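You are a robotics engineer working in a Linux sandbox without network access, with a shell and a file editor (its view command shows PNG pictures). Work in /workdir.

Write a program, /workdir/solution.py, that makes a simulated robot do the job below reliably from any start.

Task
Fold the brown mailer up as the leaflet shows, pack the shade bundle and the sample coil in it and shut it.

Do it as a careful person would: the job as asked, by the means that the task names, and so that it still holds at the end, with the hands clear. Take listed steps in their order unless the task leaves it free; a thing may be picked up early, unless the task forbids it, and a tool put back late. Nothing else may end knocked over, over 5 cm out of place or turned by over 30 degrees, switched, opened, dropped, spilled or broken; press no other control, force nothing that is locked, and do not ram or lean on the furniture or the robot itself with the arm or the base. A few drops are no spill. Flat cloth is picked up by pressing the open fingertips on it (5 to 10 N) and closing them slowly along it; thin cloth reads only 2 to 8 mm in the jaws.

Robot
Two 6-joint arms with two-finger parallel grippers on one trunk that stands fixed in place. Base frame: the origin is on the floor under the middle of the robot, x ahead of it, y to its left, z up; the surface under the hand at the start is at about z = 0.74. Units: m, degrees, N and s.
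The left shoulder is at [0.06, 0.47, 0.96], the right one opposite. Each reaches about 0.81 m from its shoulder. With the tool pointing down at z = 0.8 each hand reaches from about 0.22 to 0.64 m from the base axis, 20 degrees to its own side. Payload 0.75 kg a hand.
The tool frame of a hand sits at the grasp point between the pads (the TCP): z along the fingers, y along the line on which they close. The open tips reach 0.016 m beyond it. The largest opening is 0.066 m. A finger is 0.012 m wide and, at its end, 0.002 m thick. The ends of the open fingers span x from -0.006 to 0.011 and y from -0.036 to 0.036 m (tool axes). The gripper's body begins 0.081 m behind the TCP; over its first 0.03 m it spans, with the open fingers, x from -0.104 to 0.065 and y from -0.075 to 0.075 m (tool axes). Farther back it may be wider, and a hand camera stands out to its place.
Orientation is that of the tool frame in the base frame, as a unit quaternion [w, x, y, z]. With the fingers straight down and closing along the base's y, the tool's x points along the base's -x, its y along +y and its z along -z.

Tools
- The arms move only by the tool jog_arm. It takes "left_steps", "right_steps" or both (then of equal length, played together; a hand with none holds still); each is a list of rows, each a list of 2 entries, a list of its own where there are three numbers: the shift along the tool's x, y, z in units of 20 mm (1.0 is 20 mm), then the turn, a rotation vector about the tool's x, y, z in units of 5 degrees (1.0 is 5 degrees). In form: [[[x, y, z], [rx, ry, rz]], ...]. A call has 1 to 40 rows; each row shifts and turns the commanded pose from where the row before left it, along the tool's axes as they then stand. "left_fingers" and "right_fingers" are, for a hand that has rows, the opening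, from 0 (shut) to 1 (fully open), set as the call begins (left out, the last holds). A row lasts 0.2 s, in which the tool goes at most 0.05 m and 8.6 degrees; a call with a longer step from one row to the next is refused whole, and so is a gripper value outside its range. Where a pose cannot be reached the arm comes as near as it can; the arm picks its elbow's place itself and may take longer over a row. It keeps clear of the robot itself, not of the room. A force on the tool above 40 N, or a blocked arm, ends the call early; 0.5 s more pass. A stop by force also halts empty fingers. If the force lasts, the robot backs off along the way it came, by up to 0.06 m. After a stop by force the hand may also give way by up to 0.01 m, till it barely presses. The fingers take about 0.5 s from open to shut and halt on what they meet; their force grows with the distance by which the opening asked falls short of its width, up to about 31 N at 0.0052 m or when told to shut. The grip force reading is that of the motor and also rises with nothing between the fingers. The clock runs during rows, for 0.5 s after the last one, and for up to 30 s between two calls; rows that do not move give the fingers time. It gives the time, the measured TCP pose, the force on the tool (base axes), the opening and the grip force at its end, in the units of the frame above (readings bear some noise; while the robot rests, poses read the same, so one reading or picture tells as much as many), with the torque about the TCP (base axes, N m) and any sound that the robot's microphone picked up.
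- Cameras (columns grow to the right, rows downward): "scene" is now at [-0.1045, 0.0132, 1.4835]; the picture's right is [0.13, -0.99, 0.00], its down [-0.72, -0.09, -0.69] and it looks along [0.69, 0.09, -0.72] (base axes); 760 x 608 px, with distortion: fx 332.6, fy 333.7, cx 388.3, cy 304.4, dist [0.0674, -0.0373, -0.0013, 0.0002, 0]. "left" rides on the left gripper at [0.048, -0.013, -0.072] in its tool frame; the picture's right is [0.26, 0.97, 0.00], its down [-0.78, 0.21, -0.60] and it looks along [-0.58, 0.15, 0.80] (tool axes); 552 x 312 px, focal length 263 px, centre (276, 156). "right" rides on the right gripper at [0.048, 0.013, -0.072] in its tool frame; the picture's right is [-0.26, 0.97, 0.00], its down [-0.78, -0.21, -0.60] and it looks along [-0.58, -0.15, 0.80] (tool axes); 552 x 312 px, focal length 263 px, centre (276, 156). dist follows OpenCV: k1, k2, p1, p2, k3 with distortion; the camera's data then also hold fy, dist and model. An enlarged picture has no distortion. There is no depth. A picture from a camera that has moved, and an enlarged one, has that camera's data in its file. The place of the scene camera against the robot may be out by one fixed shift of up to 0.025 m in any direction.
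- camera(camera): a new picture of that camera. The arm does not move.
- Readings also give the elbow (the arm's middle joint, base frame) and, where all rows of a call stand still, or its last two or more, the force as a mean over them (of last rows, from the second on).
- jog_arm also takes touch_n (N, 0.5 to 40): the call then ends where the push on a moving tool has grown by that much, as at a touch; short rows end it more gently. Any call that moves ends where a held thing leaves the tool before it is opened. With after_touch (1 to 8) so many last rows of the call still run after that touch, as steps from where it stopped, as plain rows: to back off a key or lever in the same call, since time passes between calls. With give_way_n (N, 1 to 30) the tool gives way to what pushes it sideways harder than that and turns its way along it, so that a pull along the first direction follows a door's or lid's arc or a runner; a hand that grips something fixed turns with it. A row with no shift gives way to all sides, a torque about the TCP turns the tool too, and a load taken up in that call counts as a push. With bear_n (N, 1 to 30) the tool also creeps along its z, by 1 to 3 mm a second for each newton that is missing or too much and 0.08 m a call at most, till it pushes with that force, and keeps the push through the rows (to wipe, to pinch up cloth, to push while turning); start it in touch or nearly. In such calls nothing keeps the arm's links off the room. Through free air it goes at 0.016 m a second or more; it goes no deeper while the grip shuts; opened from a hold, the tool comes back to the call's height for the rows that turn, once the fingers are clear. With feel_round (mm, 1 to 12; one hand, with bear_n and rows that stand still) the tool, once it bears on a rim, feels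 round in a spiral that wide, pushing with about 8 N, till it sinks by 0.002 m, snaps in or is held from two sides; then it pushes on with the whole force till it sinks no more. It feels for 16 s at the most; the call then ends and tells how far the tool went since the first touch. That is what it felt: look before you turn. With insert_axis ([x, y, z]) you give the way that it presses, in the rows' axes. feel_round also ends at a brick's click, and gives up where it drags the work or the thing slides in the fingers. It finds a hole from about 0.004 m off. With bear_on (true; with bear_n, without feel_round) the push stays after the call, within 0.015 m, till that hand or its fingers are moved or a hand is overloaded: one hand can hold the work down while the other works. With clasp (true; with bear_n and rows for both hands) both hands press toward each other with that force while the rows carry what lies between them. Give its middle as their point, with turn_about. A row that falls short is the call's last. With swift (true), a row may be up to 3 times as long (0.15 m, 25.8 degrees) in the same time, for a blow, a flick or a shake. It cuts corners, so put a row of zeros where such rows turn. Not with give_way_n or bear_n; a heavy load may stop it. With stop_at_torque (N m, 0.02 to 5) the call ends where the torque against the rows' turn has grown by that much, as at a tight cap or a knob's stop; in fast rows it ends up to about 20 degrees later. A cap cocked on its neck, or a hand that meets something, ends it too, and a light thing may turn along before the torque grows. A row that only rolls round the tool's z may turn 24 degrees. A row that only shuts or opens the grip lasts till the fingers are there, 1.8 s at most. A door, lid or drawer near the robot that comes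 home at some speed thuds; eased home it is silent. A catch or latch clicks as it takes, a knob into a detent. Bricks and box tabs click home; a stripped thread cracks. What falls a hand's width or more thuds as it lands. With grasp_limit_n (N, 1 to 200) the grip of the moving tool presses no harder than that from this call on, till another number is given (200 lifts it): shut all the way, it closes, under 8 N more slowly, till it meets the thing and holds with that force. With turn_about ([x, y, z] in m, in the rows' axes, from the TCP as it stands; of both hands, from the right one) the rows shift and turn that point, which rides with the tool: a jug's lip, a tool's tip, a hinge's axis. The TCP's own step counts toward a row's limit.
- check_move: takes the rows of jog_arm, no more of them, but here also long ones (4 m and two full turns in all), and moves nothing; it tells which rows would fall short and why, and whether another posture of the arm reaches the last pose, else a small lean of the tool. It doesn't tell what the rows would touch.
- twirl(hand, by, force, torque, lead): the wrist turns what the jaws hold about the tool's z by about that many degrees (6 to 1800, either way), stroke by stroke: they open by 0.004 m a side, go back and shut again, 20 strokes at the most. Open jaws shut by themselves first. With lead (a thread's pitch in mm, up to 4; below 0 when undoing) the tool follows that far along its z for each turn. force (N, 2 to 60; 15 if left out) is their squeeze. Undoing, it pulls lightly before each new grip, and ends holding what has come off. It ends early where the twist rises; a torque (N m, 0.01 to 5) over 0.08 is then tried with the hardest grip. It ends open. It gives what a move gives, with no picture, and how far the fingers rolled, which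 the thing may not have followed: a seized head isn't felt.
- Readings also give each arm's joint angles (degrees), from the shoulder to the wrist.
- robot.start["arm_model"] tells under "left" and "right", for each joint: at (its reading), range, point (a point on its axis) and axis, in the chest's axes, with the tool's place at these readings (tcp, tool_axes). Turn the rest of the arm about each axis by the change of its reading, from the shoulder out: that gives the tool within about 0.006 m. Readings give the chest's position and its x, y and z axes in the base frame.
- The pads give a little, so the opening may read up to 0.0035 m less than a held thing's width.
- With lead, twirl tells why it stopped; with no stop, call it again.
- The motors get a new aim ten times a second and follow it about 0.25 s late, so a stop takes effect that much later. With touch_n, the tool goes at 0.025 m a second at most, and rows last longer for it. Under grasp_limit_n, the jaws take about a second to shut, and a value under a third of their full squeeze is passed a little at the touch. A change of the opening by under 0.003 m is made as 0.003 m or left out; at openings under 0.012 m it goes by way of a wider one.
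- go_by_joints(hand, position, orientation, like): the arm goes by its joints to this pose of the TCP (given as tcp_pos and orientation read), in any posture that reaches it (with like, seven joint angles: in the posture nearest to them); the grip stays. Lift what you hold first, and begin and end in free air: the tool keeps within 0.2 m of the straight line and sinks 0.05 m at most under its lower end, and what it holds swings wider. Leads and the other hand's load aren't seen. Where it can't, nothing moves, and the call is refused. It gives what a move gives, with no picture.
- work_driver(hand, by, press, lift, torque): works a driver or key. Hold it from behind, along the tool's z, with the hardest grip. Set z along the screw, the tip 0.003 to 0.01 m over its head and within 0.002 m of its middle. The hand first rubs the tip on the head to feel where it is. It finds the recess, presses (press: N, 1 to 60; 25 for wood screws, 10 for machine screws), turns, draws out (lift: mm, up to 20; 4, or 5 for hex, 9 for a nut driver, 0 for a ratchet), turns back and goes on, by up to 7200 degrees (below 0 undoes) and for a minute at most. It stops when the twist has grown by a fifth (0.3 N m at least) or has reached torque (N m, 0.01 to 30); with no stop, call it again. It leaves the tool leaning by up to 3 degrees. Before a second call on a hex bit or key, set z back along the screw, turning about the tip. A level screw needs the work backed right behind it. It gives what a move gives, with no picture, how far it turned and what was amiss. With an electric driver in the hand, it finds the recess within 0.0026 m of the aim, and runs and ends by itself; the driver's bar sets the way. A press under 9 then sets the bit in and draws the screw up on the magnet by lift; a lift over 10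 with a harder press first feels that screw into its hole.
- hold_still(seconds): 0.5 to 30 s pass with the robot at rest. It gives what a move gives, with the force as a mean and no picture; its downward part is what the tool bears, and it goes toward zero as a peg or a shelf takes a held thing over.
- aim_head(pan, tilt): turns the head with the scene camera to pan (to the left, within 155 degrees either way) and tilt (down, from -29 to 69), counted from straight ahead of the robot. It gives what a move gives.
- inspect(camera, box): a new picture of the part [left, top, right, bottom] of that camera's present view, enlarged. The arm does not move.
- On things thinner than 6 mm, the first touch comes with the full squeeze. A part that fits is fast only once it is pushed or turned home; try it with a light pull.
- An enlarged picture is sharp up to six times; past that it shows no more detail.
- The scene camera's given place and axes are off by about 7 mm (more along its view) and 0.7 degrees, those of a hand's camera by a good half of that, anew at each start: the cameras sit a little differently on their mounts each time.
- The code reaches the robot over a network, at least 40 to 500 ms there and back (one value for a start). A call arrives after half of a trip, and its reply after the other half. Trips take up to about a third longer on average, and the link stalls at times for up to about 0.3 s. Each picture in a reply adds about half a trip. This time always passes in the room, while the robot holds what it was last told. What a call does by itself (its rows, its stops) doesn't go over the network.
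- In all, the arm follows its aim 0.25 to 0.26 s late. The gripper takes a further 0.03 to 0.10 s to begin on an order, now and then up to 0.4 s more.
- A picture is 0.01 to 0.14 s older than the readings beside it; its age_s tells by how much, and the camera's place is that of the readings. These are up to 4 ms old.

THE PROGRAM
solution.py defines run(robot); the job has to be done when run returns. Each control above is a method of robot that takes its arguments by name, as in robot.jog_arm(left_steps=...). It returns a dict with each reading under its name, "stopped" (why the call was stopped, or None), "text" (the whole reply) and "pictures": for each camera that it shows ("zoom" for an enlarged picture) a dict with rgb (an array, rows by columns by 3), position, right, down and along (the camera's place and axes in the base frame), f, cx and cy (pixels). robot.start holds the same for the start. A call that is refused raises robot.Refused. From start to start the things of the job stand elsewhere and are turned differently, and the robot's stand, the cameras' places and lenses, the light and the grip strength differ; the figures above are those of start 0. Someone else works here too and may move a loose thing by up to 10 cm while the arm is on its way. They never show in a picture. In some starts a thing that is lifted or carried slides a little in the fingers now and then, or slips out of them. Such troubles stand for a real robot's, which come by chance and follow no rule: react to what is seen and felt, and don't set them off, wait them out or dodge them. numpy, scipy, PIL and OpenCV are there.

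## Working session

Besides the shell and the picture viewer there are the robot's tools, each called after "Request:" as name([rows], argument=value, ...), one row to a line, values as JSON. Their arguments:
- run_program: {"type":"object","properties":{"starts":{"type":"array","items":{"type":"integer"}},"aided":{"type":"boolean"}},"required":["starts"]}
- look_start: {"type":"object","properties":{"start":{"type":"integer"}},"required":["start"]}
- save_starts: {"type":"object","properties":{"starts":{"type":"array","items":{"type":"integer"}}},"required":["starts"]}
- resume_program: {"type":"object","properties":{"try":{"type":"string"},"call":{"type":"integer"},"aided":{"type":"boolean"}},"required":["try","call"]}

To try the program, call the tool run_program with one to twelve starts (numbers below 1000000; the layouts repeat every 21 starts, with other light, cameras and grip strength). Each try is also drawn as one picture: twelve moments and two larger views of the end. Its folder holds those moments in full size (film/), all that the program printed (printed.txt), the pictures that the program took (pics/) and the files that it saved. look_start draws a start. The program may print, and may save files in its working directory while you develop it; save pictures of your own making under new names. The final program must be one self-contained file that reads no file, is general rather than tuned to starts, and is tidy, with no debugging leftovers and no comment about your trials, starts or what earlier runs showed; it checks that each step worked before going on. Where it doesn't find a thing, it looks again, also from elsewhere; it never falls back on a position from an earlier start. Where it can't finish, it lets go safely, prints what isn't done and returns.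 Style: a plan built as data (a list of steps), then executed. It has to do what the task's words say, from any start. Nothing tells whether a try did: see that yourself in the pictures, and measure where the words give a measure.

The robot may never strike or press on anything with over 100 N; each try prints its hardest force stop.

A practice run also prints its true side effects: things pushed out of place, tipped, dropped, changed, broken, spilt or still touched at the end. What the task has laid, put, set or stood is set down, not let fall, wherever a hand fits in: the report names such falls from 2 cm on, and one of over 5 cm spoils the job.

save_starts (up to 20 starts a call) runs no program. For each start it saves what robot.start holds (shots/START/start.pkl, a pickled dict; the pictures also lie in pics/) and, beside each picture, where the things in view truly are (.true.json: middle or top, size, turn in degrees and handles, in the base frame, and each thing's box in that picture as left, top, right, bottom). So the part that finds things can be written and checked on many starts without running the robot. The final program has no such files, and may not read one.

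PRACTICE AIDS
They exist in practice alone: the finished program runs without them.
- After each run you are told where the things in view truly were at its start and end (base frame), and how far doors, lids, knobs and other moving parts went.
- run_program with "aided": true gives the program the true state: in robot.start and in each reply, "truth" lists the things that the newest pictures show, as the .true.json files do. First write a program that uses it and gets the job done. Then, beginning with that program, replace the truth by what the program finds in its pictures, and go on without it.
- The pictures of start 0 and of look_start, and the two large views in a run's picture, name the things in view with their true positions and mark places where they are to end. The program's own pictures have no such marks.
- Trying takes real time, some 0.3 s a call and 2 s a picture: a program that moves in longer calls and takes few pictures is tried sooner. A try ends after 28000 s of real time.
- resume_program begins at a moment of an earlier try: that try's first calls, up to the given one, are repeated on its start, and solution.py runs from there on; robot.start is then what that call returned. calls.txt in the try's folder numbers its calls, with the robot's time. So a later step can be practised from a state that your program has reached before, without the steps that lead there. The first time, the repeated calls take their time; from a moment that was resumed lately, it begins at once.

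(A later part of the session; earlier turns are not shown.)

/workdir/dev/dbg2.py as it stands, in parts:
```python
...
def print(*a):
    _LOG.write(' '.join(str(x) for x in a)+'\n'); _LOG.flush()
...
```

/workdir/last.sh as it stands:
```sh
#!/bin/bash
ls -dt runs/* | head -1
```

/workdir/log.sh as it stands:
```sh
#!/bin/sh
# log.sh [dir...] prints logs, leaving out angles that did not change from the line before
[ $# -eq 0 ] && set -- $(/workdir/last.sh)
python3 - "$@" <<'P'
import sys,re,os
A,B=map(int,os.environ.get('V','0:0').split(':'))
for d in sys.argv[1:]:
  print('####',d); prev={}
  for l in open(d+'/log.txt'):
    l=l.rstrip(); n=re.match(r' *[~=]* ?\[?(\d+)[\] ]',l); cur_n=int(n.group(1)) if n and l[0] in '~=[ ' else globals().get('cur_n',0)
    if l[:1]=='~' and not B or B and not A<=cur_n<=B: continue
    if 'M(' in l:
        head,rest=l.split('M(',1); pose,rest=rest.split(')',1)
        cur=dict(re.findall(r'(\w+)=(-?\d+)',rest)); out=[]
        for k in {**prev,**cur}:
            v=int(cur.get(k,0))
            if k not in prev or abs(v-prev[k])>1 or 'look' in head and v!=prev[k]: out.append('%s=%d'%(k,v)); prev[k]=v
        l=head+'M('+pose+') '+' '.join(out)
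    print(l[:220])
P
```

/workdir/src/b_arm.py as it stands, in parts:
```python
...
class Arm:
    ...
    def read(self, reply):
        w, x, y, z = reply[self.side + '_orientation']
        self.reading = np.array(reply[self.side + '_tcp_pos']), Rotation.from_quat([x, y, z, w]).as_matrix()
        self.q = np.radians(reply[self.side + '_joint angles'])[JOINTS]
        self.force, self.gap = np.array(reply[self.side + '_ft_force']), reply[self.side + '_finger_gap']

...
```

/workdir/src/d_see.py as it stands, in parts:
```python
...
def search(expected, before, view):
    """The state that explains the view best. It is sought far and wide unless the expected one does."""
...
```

```bash
cd /workdir; V=250:266 ./log.sh runs/089_start28 | cut -c1-200; V=202:234 ./log.sh runs/089_start28 | cut -c1-200
```

```text
#### runs/089_start28
[250] look 0.82 e(-0.7 0.9 0.0)  M(364,-0,-89.8 t1) F=90 B=89 Lid=-41 T=1 Lfe=70 Lbe=91 Rfe=89 Rbe=89 Ro=90 Rt=90 Ri=90 Rw=1
~[251] l [-239 -10 70] e[0 0 0] F[1 1 2] r [ 42 -53 38] e[1 0 0] F[-2 6 7] M(364,-0,-89.5 t1) 
~[252] l [-239 -9 8] e[-1 -1 1] F[-1 -4 3] r [ 42 -49 73] e[ 0 0 -1] F[ 0 0 -4] M(360,-0,-89.8 t3) 
~[253] l [-216 -5 6] e[-3 0 -1] F[-3 -3 3] M(361,-2,-88.9 t5) Lt=1
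~[254] l [-214 -5 15] e[-7 1 -2] F[-7 -1 -2] r [ 43 -51 39] e[3 3 1] F[ 6 -1 7] M(365,-2,-89.8) Lt=8 Lo=2 Li=8
~[255] r [ 43 -51 39] e[4 4 2] F[ 2 3 11] M(365,-2,-89.8) 
~[256] l [-152 -6 86] e[-3 -3 -4] F[-2 0 -7] r [ 44 -54 39] e[3 1 1] F[ 4 2 12] M(365,-2,-90.4) F=86 Lfe=72 Lt=49 Lo=24 Li=12
~[257] l [-121 -5 101] e[ 0 -3 1] F[-4 -3 1] r [ 43 -53 39] e[3 2 1] F[2 3 9] M(364,-2,-90.5) F=88 Lfe=83 Lo=46
~[258] l [-95 -4 103] e[ 1 -2 2] F[-4 -4 3] r [ 43 -53 39] e[3 2 1] F[2 4 9] M(364,-2,-90.5) Lfe=85 Lt=54 Lo=56
~[259] l [-70 -4 97] e[ 0 -2 0] F[-5 -3 4] r [ 43 -53 39] e[3 2 1] F[1 4 8] M(364,-2,-90.5) Lt=64 Lo=65
~[260] l [-49 -4 98] e[ 5 -3 12] F[-9 -8 17] r [ 43 -53 39] e[3 2 1] F[ 0 3 10] M(364,-2,-90.4) Lfe=89 Lt=103 Lo=75 Li=-4
~[261] l [-41 -5 92] e[ 8 -3 19] F[-11 -11 24] r [ 43 -53 39] e[3 2 1] F[0 5 9] M(364,-2,-90.4) Lfe=93 Lo=79 Li=-6
~[262] l [-38 -5 80] e[10 -3 22] F[-11 -12 26] r [ 44 -52 39] e[3 2 1] F[ 0 4 10] M(364,-2,-91.1) Lbe=93 Lt=101 Lo=82
~[263] l [-41 -4 69] e[11 -2 24] F[-10 -11 27] r [ 43 -52 39] e[3 2 1] F[ 0 3 10] M(364,-3,-91.1) Lfe=96 Lt=99 Lo=86 Li=-4
~[264] l [-46 -3 63] e[13 -1 29] F[-10 -11 29] r [ 43 -52 39] e[3 2 1] F[0 3 9] M(364,-3,-91.1) Lfe=102 Lbe=98 Lo=89 Li=-1
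  [265] stopped in row 3 (left hand): the force on the tool passed its limit at 43 N (the readings are from after the stop); the commanded pose is now the measured one
~[265] l [-81 -2 61] e[15 1 42] F[4 2 4] r [ 43 -52 39] e[3 2 1] F[0 0 0] M(364,-3,-91.1) Lfe=93 Lbe=92 Lt=97
Could not roll the left side wall over: a move was stopped: stopped in row 3 (left hand): the force on the tool passed its limit at 43 N (the readings are from after the stop); the commanded pose is n
~[266] l [-80 -1 65] e[1 1 4] F[ 3 1 -2] M(364,-3,-90.8) Lfe=89 Lt=84 Li=4
#### runs/089_start28
[202] look 0.83 e(0.3 0.6 0.0)  M(360,3,-88.0) F=89 B=91 Lid=-41 T=1 Lfe=70 Lbe=91 Rfe=71 Rbe=90 Rw=1
== 202 roll the right side wall over
~[203] l [-42 -53 37] e[-1 -5 -1] F[-1 1 9] r [238 -12 72] e[-1 0 2] F[-1 0 2] M(360,3,-88.0) 
~[204] l [-43 -49 71] e[ 0 -1 -3] F[-2 -1 -4] r [235 -9 9] e[0 0 2] F[ 1 -3 3] M(360,-0,-88.6 t19) F=71 B=88
~[205] r [215 -7 8] e[6 3 1] F[ 5 -2 2] M(362,2,-88.9 t19) 
~[206] l [-42 -51 38] e[-3 3 0] F[-4 -1 5] r [212 -8 16] e[6 2 0] F[ 5 -1 -2] M(367,5,-88.6 t1) F=89 B=86 Ro=6 Rt=7 Ri=7
~[207] l [-42 -52 37] e[-4 4 -1] F[ 0 5 10] M(367,5,-88.6) 
~[208] l [-42 -54 37] e[-4 2 -1] F[0 4 8] r [151 -7 92] e[ 0 -1 3] F[ 3 0 -2] M(368,7,-86.8) F=86 Rfe=81 Ro=40 Rt=28 Ri=12
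~[209] l [-42 -53 37] e[-4 3 -1] F[0 4 9] r [121 -6 101] e[-2 -2 2] F[ 3 -3 1] M(367,7,-87.1) Rfe=86 Ro=64 Rt=22 Ri=8
~[210] l [-43 -53 37] e[-4 2 -1] F[-1 5 9] r [ 94 -6 103] e[-2 -2 2] F[ 3 -4 2] M(367,6,-86.8) Rfe=88 Ro=80 Rt=20
~[211] l [-43 -53 37] e[-4 2 -1] F[0 3 7] r [ 70 -4 100] e[-1 -1 3] F[ 5 -4 2] M(367,6,-87.1) Rfe=90 Ro=90 Rt=24
~[212] l [-43 -53 37] e[-4 2 -1] F[0 4 8] r [53 -3 88] e[-1 -1 3] F[ 4 -4 2] M(367,6,-87.1) Rt=45 Ri=13
~[213] l [-43 -53 37] e[-4 2 -1] F[1 4 9] r [48 -3 75] e[-1 0 3] F[ 3 -4 3] M(367,6,-87.1) Rt=61
~[214] l [-43 -54 37] e[-4 2 -1] F[0 4 8] r [49 -2 61] e[0 0 3] F[ 3 -4 3] M(367,6,-87.1) Rt=80
~[215] l [-43 -54 37] e[-4 2 -1] F[0 4 8] r [53 -1 49] e[1 1 4] F[ 4 -3 4] M(367,6,-87.1) Ro=86 Rt=92 Ri=21
~[216] l [-42 -53 37] e[-3 2 -1] F[0 3 8] r [60 0 37] e[1 2 3] F[ 4 -3 4] M(366,6,-87.1) Ro=88 Rt=98 Ri=34
~[217] l [-42 -53 37] e[-4 2 -1] F[-1 2 11] r [97 -1 23] e[0 2 4] F[ 4 -1 4] M(366,7,-86.8) F=88 Ri=51
  [218] stopped in row 2 (right hand): the held thing left the tool; the commanded pose is now the measured one
~[218] l [-42 -53 37] e[-4 2 -1] F[ 0 0 -1] r [97 -1 14] e[0 1 4] F[ 0 -2 1] M(366,7,-87.1) Ro=90 Ri=59
~[221] l [-43 -53 37] e[-4 2 -1] F[ 0 5 10] r [96 0 11] e[0 2 1] F[-1 1 4] M(366,6,-87.4) 
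~[222] l [-43 -53 37] e[-4 2 -1] F[0 4 8] r [95 0 12] e[0 2 2] F[-3 1 0] M(366,6,-87.4) Rt=78 Ri=90
~[223] l [-43 -52 37] e[-4 2 -1] F[-1 3 9] r [95 0 12] e[-1 1 0] F[-5 5 -2] M(365,6,-87.4) Rt=68 Ri=112
~[224] l [-43 -53 37] e[-4 1 -1] F[0 4 9] r [95 0 12] e[-1 1 0] F[-6 3 -2] M(365,6,-87.4) 
~[225] l [-43 -53 37] e[-4 1 -1] F[1 4 8] r [95 0 12] e[-1 1 0] F[-3 2 10] M(365,6,-87.4) Rt=72 Ri=108
~[226] l [-42 -53 37] e[-4 1 -1] F[1 3 9] r [95 0 11] e[-1 1 -1] F[-1 1 10] M(365,6,-87.7) Rt=74 Ri=106
~[227] l [-42 -53 37] e[-4 1 -1] F[1 4 8] r [95 0 11] e[-1 0 -1] F[ 0 2 12] M(365,6,-87.7) Rt=79 Ri=102
  [228] heard: click
~[228] l [-42 -52 37] e[-4 1 -1] F[1 4 7] r [95 0 9] e[ 0 0 -3] F[-3 2 13] M(364,6,-87.7) Ri=100
~[229] l [-42 -53 37] e[-4 1 -1] F[-1 3 9] r [96 -1 9] e[ 0 -2 0] F[ 1 -2 -3] M(364,6,-88.0 t1) B=88 Rt=81
~[230] l [-43 -52 37] e[-4 0 -1] F[1 3 8] r [95 4 10] e[0 1 1] F[-1 0 -4] M(363,5,-88.3) 
~[231] l [-43 -52 37] e[-4 0 -1] F[ 0 4 10] r [93 4 11] e[-2 1 2] F[-4 2 -3] M(363,5,-88.3) 
~[232] l [-42 -52 37] e[-4 0 -1] F[0 4 9] r [ 92 -6 138] e[ 0 0 -1] F[-1 0 -3] M(362,5,-88.3) 
~[233] l [-42 -52 37] e[-4 0 -1] F[-1 4 8] r [334 -42 230] e[0 0 0] F[-2 4 0] M(362,5,-88.2) 
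[234] look 0.81 e(-0.0 1.1 -0.5)  M(362,5,-88.2) F=89 Rfe=89 Rbe=89 Ri=99
== 234 lock the right side wall
```

```bash
cd /workdir; ./log.sh runs/089_start29 | sed -n '/roll the right/,$p' | cut -c1-200; V=48:75 ./log.sh runs/089_start22 | cut -c1-200;  V=292:310 ./log.sh runs/089_start26 | cut -c1-200
```

```text
== 215 roll the right side wall over
  [232] stopped in row 3 (right hand): the held thing left the tool; the commanded pose is now the measured one
  [233] stopped (right hand): the held thing left the tool; the commanded pose is now the measured one
  [241] heard: click
[247] look 0.81 e(1.0 1.5 -0.5)  M(361,5,-88.5) Rfe=89 B=88 Rbe=89 Ro=90 Rt=81 Ri=98
== 247 lock the right side wall
[252] look 0.82 e(1.1 1.1 -0.4)  M(361,5,-88.5) Rt=90 Ri=89
== 252 roll the left side wall over
[256] look 0.82 e(1.1 0.4 -0.3)  M(361,5,-88.5) 
[263] look 0.84 e(0.6 -0.7 -0.2)  M(365,1,-89.8) B=89 Ri=90
[291] look 0.72 e(0.4 1.1 -0.5) Li~13 M(362,-3,-91.6) F=89 Lfe=88 Lbe=90 Lo=51 Lt=11 Li=1
== 291 roll the left side wall over
  [312] heard: click
[318] look 0.77 e(0.9 1.3 -0.5)  M(359,-2,-90.5) Lfe=89 Lbe=89 Lo=90 Lt=80 Li=99
== 318 lock the left side wall
[323] look 0.81 e(0.8 0.8 -0.3) Lt~88 M(359,-2,-90.5) F=90
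== 323 pack the bundle
[327] look 0.80 e(0.6 0.9 -0.1) Lt~89 M(360,-3,-90.1) 
   see bundle (array([ 522.4, -398.2]), 144, False) [ 522. -409.  143.]
   see bundle (array([ 527. , -402.5]), 143, True) [ 522. -409.  143.]
[342] look 0.78 e(0.8 0.7 -0.0) Lt~88 Li~91 M(360,-3,-90.1) 
== 342 pack the coil
   see coil (array([507. , 320.2]), 23, True) [511. 317. -49.]
   see coil (array([511.4, 321.1]), 173, True) [511. 317. -49.]
Could not pack the coil: the coil is not between the fingers
[355] look 0.78 e(0.8 0.8 -0.0) Lt~88 Li~91 M(360,-3,-90.1) 
== 355 pack the coil
   see coil (array([506.8, 306.2]), 24, True) [511. 303. -57.]
   see coil (array([511.1, 307.7]), 8, True) [511. 303. -57.]
[370] look 0.80 e(0.7 1.1 -0.0) Lt~88 Li~91 M(360,-3,-90.1) 
== 370 fold the tuck flap
[377] look 0.82 e(1.3 1.4 -0.4) Lt~88 Li~91 M(364,4,-89.5 t1) Lfe=90
[386] look 0.81 e(0.9 0.7 -0.3) Lt~88 Li~91 M(364,5,-88.5) F=89 Lfe=89 B=90 T=62 Lid=-38 Lbe=90 Rw=-2
== 386 fold the right wing
[394] look 0.82 e(0.7 1.0 -0.1) Lt~88 Li~91 M(363,5,-88.5) B=89 Lid=-40 Lbe=89 Rw=62
== 394 crease the right wing
[402] look 0.82 e(1.0 1.1 -0.3)  M(362,5,-88.5) B=90 Lid=-44 Rt=89 Rw=101
== 402 fold the left wing
[406] look 0.77 e(1.4 1.3 -0.3)  M(362,6,-88.9) Lt=81 Li=98
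[413] look 0.77 e(0.1 0.5 -0.8)  M(366,-1,-89.5 t1) F=90 Lid=-43
[421] look 0.77 e(0.9 0.7 -0.2)  M(364,-1,-90.5) F=89 B=89 Lid=-44 Lw=62
== 421 crease the left wing
[429] look 0.75 e(0.3 0.9 -0.2)  M(363,-2,-90.5) B=90 Lw=101
== 429 shut the lid
[433] look 0.80 e(0.3 0.9 -0.2)  M(363,-2,-90.4) Lid=-43
[454] look 0.85 e(1.1 1.1 0.1)  M(362,-2,-90.4) B=91 T=88 Lid=91 Lbe=90 Rbe=90 Rt=94 Ri=85 Lt=82 Rw=100 Lw=100
#### runs/089_start22
[48] look 0.94 e(0.0 0.1 0.0)  M(384,39,-147.5) 
== 48 move the bundle out of the way
~[49] l [-190 -399 229] e[ 1 3 -1] F[-4 3 2] r [325 408 229] e[ 1 0 -1] F[-3 3 0] M(384,39,-147.5) 
   see bundle (array([ 282.1, -201.3]), 178, True) [ 280. -205.  177.]
~[51] r [242 131 109] e[3 1 2] F[0 1 2] M(384,39,-147.5) 
   see bundle (array([ 281.1, -203.4]), 177, True) [ 280. -205.  177.]
~[53] r [217 149 10] e[0 0 3] F[ 1 2 11] M(384,39,-147.5) 
~[54] r [219 150 5] e[ 2 1 -2] F[-1 0 1] M(384,39,-147.5) 
~[55] r [219 149 19] e[2 0 0] F[-2 0 -3] M(384,39,-147.5) 
Could not move the bundle out of the way: the bundle is not between the fingers
~[57] r [218 149 20] e[2 0 1] F[-3 -1 -3] M(384,39,-147.5) 
~[58] r [218 149 138] e[ 1 0 -2] F[ 1 0 -4] M(384,39,-147.5) 
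~[60] l [-110 -276 230] e[ 1 -1 0] F[ 2 -4 -1] r [244 282 230] e[0 0 0] F[-5 0 1] M(384,39,-147.5) 
[61] look 0.94 e(0.1 0.2 0.0)  M(384,39,-147.5) 
== 61 move the bundle out of the way
~[62] l [-190 -400 231] e[2 1 1] F[-4 2 1] r [324 408 230] e[0 0 0] F[-3 3 1] M(384,39,-147.5) 
   see bundle (array([ 269. , -145.9]), 10, True) [ 266. -149. -170.]
~[64] r [224 82 106] e[ 1 0 -1] F[5 1 0] M(384,39,-147.5) 
   see bundle (array([ 268.1, -147.8]), 9, True) [ 266. -149. -170.]
~[66] r [199 96 8] e[1 0 1] F[-1 0 2] M(384,39,-147.5) 
~[67] r [199 97 7] e[1 2 0] F[-1 0 5] M(384,39,-147.5) 
~[68] r [200 97 19] e[2 2 0] F[-2 -1 -2] M(384,39,-147.5) 
~[69] r [ 65 364 13] e[ 3 1 -2] F[ 7 -2 1] M(384,39,-147.0) 
~[70] r [ 65 365 8] e[3 2 1] F[ 7 -1 7] M(384,39,-147.0) 
~[71] r [ 66 364 4] e[ 4 0 -3] F[2 0 1] M(384,39,-147.0) 
~[72] r [ 62 365 65] e[ 0 2 -2] F[ 1 -2 -3] M(384,39,-147.0) 
~[73] l [-110 -276 231] e[ 1 -1 1] F[ 2 -3 -1] r [242 282 229] e[-2 0 -1] F[-4 0 1] M(384,39,-147.5) 
[74] look 0.94 e(-0.1 0.1 0.0)  M(384,39,-147.5) 
== 74 move the bundle out of the way
~[75] l [-190 -400 228] e[ 1 1 -2] F[-3 2 1] r [324 408 229] e[ 0 0 -1] F[-4 3 1] M(384,39,-147.5) 
   see bundle (array([ 527.3, -300.6]), 10, False) [ 527. -305. -171.]
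#### runs/089_start26
[292] look 0.78 e(0.7 1.8 0.0)  M(361,-3,-91.5) F=89 B=89 Lid=-38 Lfe=89 Lbe=89 Lo=90 Lt=88 Li=91 Rfe=89 Rbe=89 Ro=90 Rt=88 Ri=91 Rw=1
== 292 pack the bundle
~[293] r [ 41 -52 38] e[ 1 -1 0] F[ 0 -1 -2] M(362,-4,-91.5) 
~[294] r [ 67 -51 131] e[ 0 0 -1] F[ 1 -1 -4] M(362,-4,-91.5) 
~[295] r [327 -27 229] e[ 0 -1 -1] F[-2 5 1] M(362,-4,-91.0) 
[296] look 0.80 e(0.7 1.2 -0.2)  M(362,-4,-91.0) 
~[297] l [-483 -43 230] e[-1 1 0] F[0 4 0] r [477 -17 229] e[ 0 2 -1] F[0 4 1] M(362,-4,-91.5) 
   see bundle (array([ 523.6, -346.6]), 104, False) [ 526. -356.  -77.]
~[299] r [368 176 107] e[ 1 -3 0] F[ 2 -6 0] M(362,-4,-91.5) 
   see bundle (array([ 527.8, -349.4]), 104, True) [ 526. -356.  -77.]
~[301] r [343 175 17] e[ 1 0 10] F[ 1 -3 13] M(362,-4,-91.5) 
~[302] r [342 176 17] e[ 0 1 10] F[ 2 -4 13] M(362,-4,-91.5) 
~[303] r [342 173 17] e[ 1 -2 -2] F[-1 4 -3] M(362,-4,-91.5) 
Could not pack the bundle: the bundle is not between the fingers
~[305] r [342 173 18] e[ 0 -2 -1] F[ 0 -2 0] M(362,-4,-91.5) 
~[306] r [342 173 139] e[ 0 -2 -1] F[ 0 0 -3] M(362,-4,-91.5) 
~[308] l [-334 -38 231] e[-1 0 1] F[-1 -3 -1] r [327 -25 231] e[0 1 1] F[-1 4 0] M(362,-4,-91.0) 
[309] look 0.79 e(0.7 1.0 -0.2)  M(362,-4,-91.0) 
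== 309 pack the bundle
~[310] l [-482 -44 229] e[ 1 0 -1] F[0 3 0] r [476 -19 231] e[-1 1 1] F[0 4 1] M(362,-4,-91.5) 
   see bundle (array([ 520.5, -296.9]), 105, False) [ 522. -305.  -77.]
```

```bash
cd /workdir; V=263:291 ./log.sh runs/089_start29 | cut -c1-200; V=162:175 ./log.sh runs/089_start28 | cut -c1-200; V=342:356 ./log.sh runs/089_start29 | cut -c1-200
```

```text
#### runs/089_start29
[263] look 0.84 e(0.6 -0.7 -0.2)  M(365,1,-89.8) F=90 B=89 Lid=-39 Lfe=70 Lbe=91 Rfe=89 Rbe=89 Ro=90 Rt=90 Ri=90
~[264] l [-238 1 81] e[-1 10 11] F[1 1 3] r [ 43 -52 37] e[ 1 1 -1] F[-1 4 7] M(364,1,-89.5) 
~[265] l [-240 0 16] e[-2 11 9] F[ 0 -2 4] r [ 43 -52 71] e[ 1 -1 -3] F[ 0 0 -4] M(363,-0,-90.1 t1) 
~[266] l [-212 0 17] e[-1 11 10] F[-2 -3 3] M(363,-0,-90.1 t1) 
~[267] l [-206 -1 24] e[-3 10 8] F[-3 0 -3] r [ 44 -52 38] e[0 2 0] F[0 1 3] M(366,1,-91.0 t1) Lo=10 Lt=7 Li=6
~[268] r [ 44 -53 37] e[ 1 3 -1] F[-3 7 6] M(366,-0,-91.0) 
~[269] l [-154 1 99] e[-2 11 10] F[-2 -1 -3] r [ 44 -54 37] e[ 2 0 -1] F[-1 5 8] M(365,-2,-92.2) F=88 Lfe=82 Lo=38 Lt=29 Li=11
~[270] l [-125 2 112] e[-1 11 13] F[-4 -3 1] r [ 43 -54 36] e[ 2 0 -2] F[-2 5 9] M(365,-3,-92.2) Lfe=85 Lo=56 Lt=27
~[271] l [-99 5 118] e[-1 11 16] F[-3 -5 2] r [ 43 -53 36] e[ 2 0 -2] F[-4 6 7] M(364,-2,-91.9) Lfe=87 Lo=65 Lt=31 Li=13
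~[272] l [-76 10 110] e[-4 16 13] F[-5 -5 1] r [ 44 -53 36] e[ 2 0 -2] F[-3 4 9] M(364,-2,-91.9) Lt=18 Li=4
~[273] l [-59 12 102] e[-3 17 17] F[-6 -6 8] r [ 44 -53 36] e[ 2 0 -2] F[-3 5 8] M(364,-2,-91.9) Lo=73 Lt=16 Li=2
~[274] l [-52 12 97] e[ 1 17 25] F[-8 -7 14] r [ 43 -53 36] e[ 2 0 -2] F[-4 6 7] M(364,-3,-92.2) Lo=77
~[275] l [-55 13 77] e[-4 17 18] F[-8 -7 9] r [ 43 -53 36] e[ 2 0 -2] F[-3 4 8] M(364,-3,-92.2) Lo=74 Lt=13
~[276] l [-57 13 67] e[-3 18 22] F[-7 -6 13] r [ 43 -53 36] e[ 2 0 -2] F[-4 4 7] M(364,-3,-92.2) Lo=78
~[277] l [-64 13 55] e[-2 18 21] F[-5 -2 3] r [ 43 -53 36] e[ 2 0 -2] F[-2 4 11] M(364,-3,-92.2) Lo=81
~[278] l [-100 13 37] e[-2 19 18] F[-7 -5 8] r [ 43 -52 37] e[ 2 0 -1] F[-3 5 7] M(363,-3,-92.2) Lfe=89 Lo=83 Lt=10 Li=0
~[279] l [-95 15 38] e[ 3 20 28] F[-2 -4 21] r [ 43 -52 36] e[ 2 0 -2] F[-3 4 7] M(363,-3,-92.2) Lo=87 Lt=6 Li=-3
~[280] l [-95 15 38] e[ 4 21 28] F[ 2 1 10] r [ 43 -52 37] e[ 3 0 -1] F[-1 3 8] M(363,-4,-92.5) Lt=4
~[281] l [-95 14 39] e[ 5 23 27] F[4 4 8] r [ 43 -53 36] e[ 3 0 -2] F[ 0 4 11] M(364,-5,-93.1) Lo=90 Lt=1 Li=-5
~[282] l [-94 15 39] e[ 5 22 27] F[5 3 7] r [ 44 -53 36] e[ 3 0 -2] F[-1 4 7] M(364,-4,-92.8) 
~[283] l [-94 15 38] e[ 6 22 26] F[ 0 -1 22] r [ 44 -53 36] e[ 3 0 -2] F[-2 4 8] M(364,-4,-92.8) 
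~[284] l [-95 14 38] e[ 6 22 26] F[ 3 2 24] r [ 43 -53 36] e[ 3 0 -2] F[0 3 8] M(364,-5,-92.8) 
~[285] l [-95 14 38] e[ 6 22 26] F[ 0 1 28] r [ 43 -53 36] e[ 3 0 -2] F[-1 3 8] M(364,-5,-92.8) 
~[286] l [-95 14 38] e[ 6 22 29] F[-1 -2 10] r [ 43 -53 36] e[ 3 0 -2] F[2 3 9] M(364,-5,-92.8) 
~[287] l [-95 14 39] e[ 5 22 30] F[0 0 2] r [ 44 -53 36] e[ 3 0 -2] F[0 3 8] M(364,-4,-92.8) Lo=87 Lt=8 Li=0
~[288] l [-94 16 39] e[ 5 22 30] F[0 0 0] r [ 44 -53 36] e[ 3 -1 -2] F[1 3 9] M(363,-4,-92.5) Lo=76 Lt=10
~[289] l [-101 2 150] e[-5 14 11] F[ 0 1 -3] r [ 43 -53 36] e[ 3 -1 -2] F[ 0 2 10] M(362,-4,-91.5) 
~[290] l [-338 -39 235] e[-6 3 5] F[1 5 1] r [ 44 -53 36] e[ 3 -1 -2] F[1 2 9] M(362,-3,-91.6) Lo=51
[291] look 0.72 e(0.4 1.1 -0.5) Li~13 M(362,-3,-91.6) F=89 Lfe=88 Lbe=90 Lt=11 Li=1
== 291 roll the left side wall over
#### runs/089_start28
[162] look 0.81 e(-0.1 0.3 -0.2)  M(362,3,-89.8) F=88 B=87 Lid=-40 T=1 Lfe=-4 Lbe=-42 Rfe=-6 Rbe=-42
~[163] l [-185 -77 86] e[ 0 1 -1] F[2 2 2] r [ 42 -53 39] e[1 0 1] F[-4 6 9] M(362,3,-89.8) 
~[164] l [-125 -80 26] e[ 0 -2 -1] F[-3 -3 3] r [ 41 -52 39] e[ 1 -1 1] F[-3 5 8] M(361,2,-90.1) 
~[165] l [-59 -32 17] e[-1 0 -1] F[-6 -2 2] r [ 42 -53 39] e[ 1 -2 1] F[ 0 4 10] M(360,3,-88.9) Lfe=155
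~[166] l [-159 -11 40] e[1 0 1] F[ 3 3 -4] r [ 42 -52 39] e[ 1 -2 1] F[-1 5 8] M(359,3,-88.9) Lfe=88
~[167] l [-326 -27 230] e[ 1 -2 0] F[ 0 -1 -4] r [ 42 -52 39] e[ 1 -2 1] F[-2 3 9] M(359,3,-89.2) 
[168] look 0.86 e(-0.3 0.3 -0.1)  M(359,3,-89.2) Rfe=-5
== 168 fold in the left back ear
~[169] l [-157 94 89] e[ 1 -1 0] F[-2 -5 2] r [ 42 -52 39] e[ 1 -2 1] F[-3 3 8] M(359,3,-89.2) 
~[170] l [-99 94 29] e[0 0 0] F[-3 -5 2] r [ 41 -52 39] e[ 1 -2 1] F[-2 3 8] M(359,2,-89.2) 
~[171] l [-59 37 17] e[0 3 1] F[-4 -4 2] r [ 41 -53 39] e[ 2 -3 1] F[-1 4 9] M(359,2,-89.2) B=80 Lbe=161
~[172] l [-172 22 38] e[ 1 -2 0] F[ 2 4 -2] r [ 41 -52 39] e[ 2 -3 1] F[-1 3 10] M(358,2,-89.2) Lfe=70 Lbe=91
~[173] l [-327 -26 232] e[ 1 -2 2] F[ 0 0 -3] r [ 41 -52 39] e[ 2 -3 1] F[-1 2 10] M(358,2,-89.2) 
[174] look 0.82 e(-0.8 0.5 -0.1)  M(358,2,-89.2) Lid=-41
== 174 fold in the right front ear
~[175] r [ 39 -50 39] e[-1 -1 1] F[ 0 0 -4] M(358,2,-89.2) F=85
#### runs/089_start29
[342] look 0.78 e(0.8 0.7 -0.0) Lt~88 Li~91 M(360,-3,-90.1) F=90 B=89 Lid=-39 Lfe=89 Lbe=89 Lo=90 Lt=80 Li=99 Rfe=89 Rbe=89 Ro=90 Rt=90 Ri=90
== 342 pack the coil
~[343] l [-488 -27 230] e[-5 -2 0] F[0 4 1] r [477 -36 231] e[ 1 -1 1] F[0 4 0] M(360,-3,-89.5) 
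   see coil (array([507. , 320.2]), 23, True) [511. 317. -49.]
~[345] l [-330 125 114] e[-8 5 7] F[-2 -5 1] M(360,-3,-89.5) 
   see coil (array([511.4, 321.1]), 173, True) [511. 317. -49.]
~[347] l [-332 161 16] e[-9 7 9] F[-2 -2 3] M(360,-3,-89.5) 
~[348] l [-334 163 17] e[-11 9 10] F[-1 -2 5] M(360,-3,-89.5) 
~[349] l [-335 161 24] e[-12 7 5] F[ 0 1 -4] M(360,-3,-89.5) 
Could not pack the coil: the coil is not between the fingers
~[350] l [-334 161 25] e[-11 7 6] F[ 0 2 -3] M(360,-3,-89.5) 
~[351] l [-335 158 145] e[-12 4 5] F[ 0 -1 -3] M(360,-3,-89.5) 
~[354] l [-333 -31 230] e[0 0 0] F[0 5 2] r [327 -27 231] e[0 2 1] F[ 1 -3 -2] M(360,-3,-90.1) 
[355] look 0.78 e(0.8 0.8 -0.0) Lt~88 Li~91 M(360,-3,-90.1) 
== 355 pack the coil
~[356] l [-483 -25 230] e[1 1 0] F[0 5 0] r [477 -33 230] e[1 2 0] F[0 5 0] M(360,-3,-89.5) 
   see coil (array([506.8, 306.2]), 24, True) [511. 303. -57.]
```

```bash
cd /workdir; cat > dev/rolls.py <<'E'
import sys,glob,re
for d in sorted(sum((glob.glob('/workdir/runs/%03d_*'%int(r)) for r in sys.argv[1:]),[])):
    L=open(d+'/log.txt').read().split('\n'); cur=None
    for l in L+['== 0 end']:
        if l.startswith('== '):
            if cur: print(d[14:],cur,' '.join(out))
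            m=re.search(r'roll the (\w)',l); cur=m and m.group(1).upper(); out=[]; continue
        if cur and 'M(' in l:
            v={k:int(x) for k,x in re.findall(r'(\w+)=(-?\d+)',l)}; t=tuple(v.get(cur+k,0) for k in 'oti')
            s='%d/%d/%d'%t
            if not out: out.append('fe%d be%d B%d'%(v.get(cur+'fe',0),v.get(cur+'be',0),v['B']))
            if (len(out)<7 or 'look' in l) and s!=out[-1] and sum(t)>30: out.append(s)
E
python3 dev/rolls.py 86 87 88 89
```

```text
088_start20 R fe70 be90 B91 31/42/14 54/38/11 71/34/9 81/42/12 90/47/13 90/64/13 90/81/98
088_start20 L fe70 be90 B88 26/43/16 49/41/14 66/38/13 76/46/15 80/58/15 80/74/15 90/78/101
088_start21 R fe70 be90 B92 38/29/12 60/24/10 77/22/8 90/23/8 90/44/14 90/62/14 90/80/99
088_start21 L fe70 be91 B88 27/41/15 52/36/13 70/33/11 82/38/13 90/45/15 90/62/15 90/80/99
089_start22 R fe70 be88 B91 48/15/9 68/13/7 85/9/4 90/19/12 90/42/14 90/59/13 90/80/99
089_start22 L fe80 be94 B88 51/10/9 71/8/7 86/7/6 90/21/14 90/46/13 90/64/13 90/80/99
089_start23 R fe77 be90 B90 40/25/15 66/18/9 81/17/8 90/24/12 90/46/14 90/63/14 90/80/100
089_start23 L fe70 be89 B88 26/46/14 51/41/11 68/40/10 81/42/11 90/48/12 90/65/12 90/80/99
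089_start24 R fe70 be91 B92 41/23/13 65/18/9 80/16/8 90/22/11 90/44/14 90/61/14 90/80/99
089_start24 L fe71 be90 B88 31/40/14 56/34/12 72/32/11 84/36/12 90/46/14 90/63/14 90/80/99
089_start25 R fe70 be93 B91 39/30/14 62/25/10 78/22/8 90/26/10 90/48/14 90/64/14 90/81/98
089_start25 L fe69 be91 B88 26/43/16 49/42/14 65/39/12 74/47/14 81/57/14 80/73/14 90/80/99
089_start26 R fe77 be89 B91 46/16/9 62/19/11 82/12/5 90/21/12 90/45/14 90/63/14 90/80/99
089_start26 L fe70 be90 B88 31/40/14 51/39/13 66/39/12 78/43/14 85/50/15 84/68/15 90/80/99
089_start27 R fe71 be91 B92 48/17/8 69/14/7 83/14/6 90/24/13 90/48/13 90/66/13 90/80/99
089_start27 L fe70 be87 B89 26/45/16 48/44/13 62/44/13 73/52/14 78/63/14 78/78/14 90/80/99
089_start28 R fe71 be90 B91 40/28/12 64/22/8 80/20/7 90/24/9 90/45/13 90/61/13 90/81/99
089_start28 L fe70 be91 B88 24/49/12 46/49/11 56/54/11 65/64/11 75/103/-4 79/103/-6 48/56/2
089_start28 L fe88 be91 B89 48/56/2 72/53/0 67/53/0 68/53/0 72/53/0 75/60/1 48/53/0
089_start28 L fe88 be90 B89 48/53/0 74/50/0 69/50/0 70/50/0 74/49/0 77/48/-1 50/51/0
089_start28 L fe88 be90 B89 50/51/0 75/48/-1 69/48/-1 71/48/-1 74/47/-1 77/47/-1 51/48/0
089_start28 L fe88 be90 B89 51/48/0 76/48/0 70/48/0 74/47/0 78/47/0 86/49/0 52/48/0
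089_start28 L fe88 be90 B89 51/48/0 74/48/0 69/48/0 70/48/0 74/48/0 77/46/0 52/47/0
089_start29 R fe70 be92 B91 40/26/16 62/22/11 78/20/10 90/24/12 90/44/16 90/60/16 90/81/98
089_start29 L fe70 be91 B88 38/29/11 56/27/10 65/31/13 66/18/4 73/16/2 77/16/2 51/11/1
089_start29 L fe88 be90 B89 51/11/1 54/11/1 70/12/2 80/14/2 90/18/5 90/32/12 90/80/99
```

```bash
cd /workdir; V=229:264 ./log.sh runs/089_start29 | cut -c1-170; sed -n 255,266p runs/089_start29/calls.txt; grep -h -i "short\|reach\|near as" runs/089*/log.txt | head
```

```text
#### runs/089_start29
~[229] l [-42 -53 37] e[-4 1 -1] F[0 4 8] r [62 -3 36] e[2 2 2] F[ 4 -4 4] M(362,5,-87.0) F=88 B=86 Lid=-39 Lfe=70 Lbe=91 Rfe=89 Rbe=89 Ro=88 Rt=98 Ri=36
~[230] l [-42 -53 37] e[-4 1 -1] F[-1 3 8] r [98 -2 23] e[1 3 4] F[ 6 -4 5] M(361,5,-87.3) Ri=50
~[231] l [-42 -53 37] e[-4 1 -1] F[-1 3 8] r [98 -2 13] e[1 3 3] F[0 0 3] M(361,5,-87.6) Ro=90 Ri=58
  [232] stopped in row 3 (right hand): the held thing left the tool; the commanded pose is now the measured one
~[232] l [-41 -52 37] e[-5 2 -1] F[-1 0 1] r [100 -1 14] e[2 3 4] F[ 3 -1 1] M(361,6,-87.9) Rt=69 Ri=106
  [233] stopped (right hand): the held thing left the tool; the commanded pose is now the measured one
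~[235] l [-41 -51 37] e[-5 2 -1] F[ 0 -1 0] r [98 0 14] e[1 1 4] F[-1 1 -1] M(360,5,-88.5) Rt=78 Ri=91
~[236] l [-41 -51 37] e[-6 3 -1] F[1 0 1] r [97 0 14] e[-1 2 2] F[-6 4 -1] M(361,6,-88.9) F=90 Rt=69 Ri=111
~[237] l [-42 -51 37] e[-6 3 -1] F[-1 1 0] r [96 0 14] e[-1 2 2] F[-5 3 -1] M(361,5,-88.9) 
~[238] l [-42 -51 37] e[-6 3 -1] F[ 0 0 -1] r [97 0 14] e[-1 2 2] F[-2 0 11] M(361,5,-88.9) Rt=71 Ri=109
~[239] l [-42 -51 37] e[-6 3 -1] F[ 0 0 -1] r [97 0 14] e[0 2 2] F[-4 3 11] M(361,5,-88.9) 
~[240] l [-42 -51 37] e[-6 3 -1] F[ 0 -1 0] r [97 0 13] e[0 2 1] F[-1 1 14] M(361,5,-88.9) Rt=78 Ri=102
  [241] heard: click
~[241] l [-42 -51 37] e[-5 3 -1] F[1 0 0] r [97 0 13] e[0 2 1] F[-2 2 16] M(361,5,-88.9) B=88 Rt=81 Ri=100
~[242] l [-42 -51 37] e[-5 4 -1] F[0 1 0] r [96 0 13] e[0 2 4] F[ 4 -1 -2] M(361,4,-89.2) 
~[243] l [-42 -51 37] e[-5 4 -1] F[1 1 0] r [97 0 13] e[0 3 4] F[ 1 0 -2] M(361,5,-88.5) Ri=98
~[244] l [-42 -51 37] e[-5 4 -1] F[1 1 0] r [96 0 14] e[-1 3 5] F[ 1 0 -2] M(361,5,-88.5) 
~[245] l [-41 -51 37] e[-5 4 -1] F[1 1 0] r [ 95 -11 138] e[ 2 -1 -1] F[ 1 0 -3] M(361,5,-88.9) 
~[246] l [-42 -51 37] e[-5 3 -1] F[1 1 0] r [333 -41 230] e[-1 0 0] F[-2 4 1] M(361,5,-88.5) 
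[247] look 0.81 e(1.0 1.5 -0.5)  M(361,5,-88.5) 
== 247 lock the right side wall
~[248] l [-41 -51 37] e[-5 3 -1] F[1 0 1] r [ 89 0 111] e[ 1 -1 1] F[ 5 -3 1] M(361,5,-88.9) 
~[249] l [-41 -51 37] e[-5 3 -1] F[1 1 1] r [88 0 61] e[ 0 -1 -1] F[-4 3 19] M(361,5,-88.9) Rt=90 Ri=90
~[250] l [-41 -52 37] e[-5 3 -1] F[ 1 -1 0] r [ 91 0 139] e[ 0 -2 -1] F[ 0 0 -2] M(361,5,-88.9) 
~[251] l [-42 -51 37] e[-5 3 -1] F[0 0 0] r [331 -39 231] e[-3 1 1] F[-2 5 1] M(361,5,-88.5) 
[252] look 0.82 e(1.1 1.1 -0.4)  M(361,5,-88.5) Ri=89
== 252 roll the left side wall over
~[253] l [-36 -38 50] e[ 0 16 12] F[ 0 -1 -2] M(361,5,-88.5) 
~[254] l [-64 -39 144] e[ 0 15 12] F[ 0 0 -4] M(361,5,-88.5) 
~[255] l [-330 -19 237] e[-4 4 7] F[2 4 1] M(361,5,-88.5) 
[256] look 0.82 e(1.1 0.4 -0.3)  M(361,5,-88.5) 
~[257] r [ 62 -51 125] e[ 0 0 -2] F[ 4 -4 2] M(361,5,-88.5) 
~[258] r [ 44 -52 37] e[ 1 -2 -1] F[ 4 -2 2] M(361,5,-88.5) 
~[259] r [ 43 -52 37] e[ 0 -1 -1] F[ 3 -3 2] M(362,5,-88.5) 
~[260] r [ 43 -52 37] e[ 0 0 -1] F[-2 3 -1] M(362,5,-88.5) 
~[261] r [ 44 -52 39] e[-1 0 1] F[-2 1 2] M(365,3,-90.1) 
~[262] r [ 43 -53 37] e[ 1 1 -1] F[-1 4 7] M(365,1,-89.8) 
[263] look 0.84 e(0.6 -0.7 -0.2)  M(365,1,-89.8) B=89 Ri=90
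~[264] l [-238 1 81] e[-1 10 11] F[1 1 3] r [ 43 -52 37] e[ 1 1 -1] F[-1 4 7] M(364,1,-89.5) 
255 727.0 s jog_arm
256 727.3 s inspect
257 731.8 s jog_arm
258 734.1 s jog_arm
259 735.9 s jog_arm
260 736.8 s jog_arm
261 739.2 s jog_arm
262 741.0 s jog_arm
263 741.3 s inspect
264 746.3 s jog_arm
265 747.8 s jog_arm
266 749.2 s jog_arm
```

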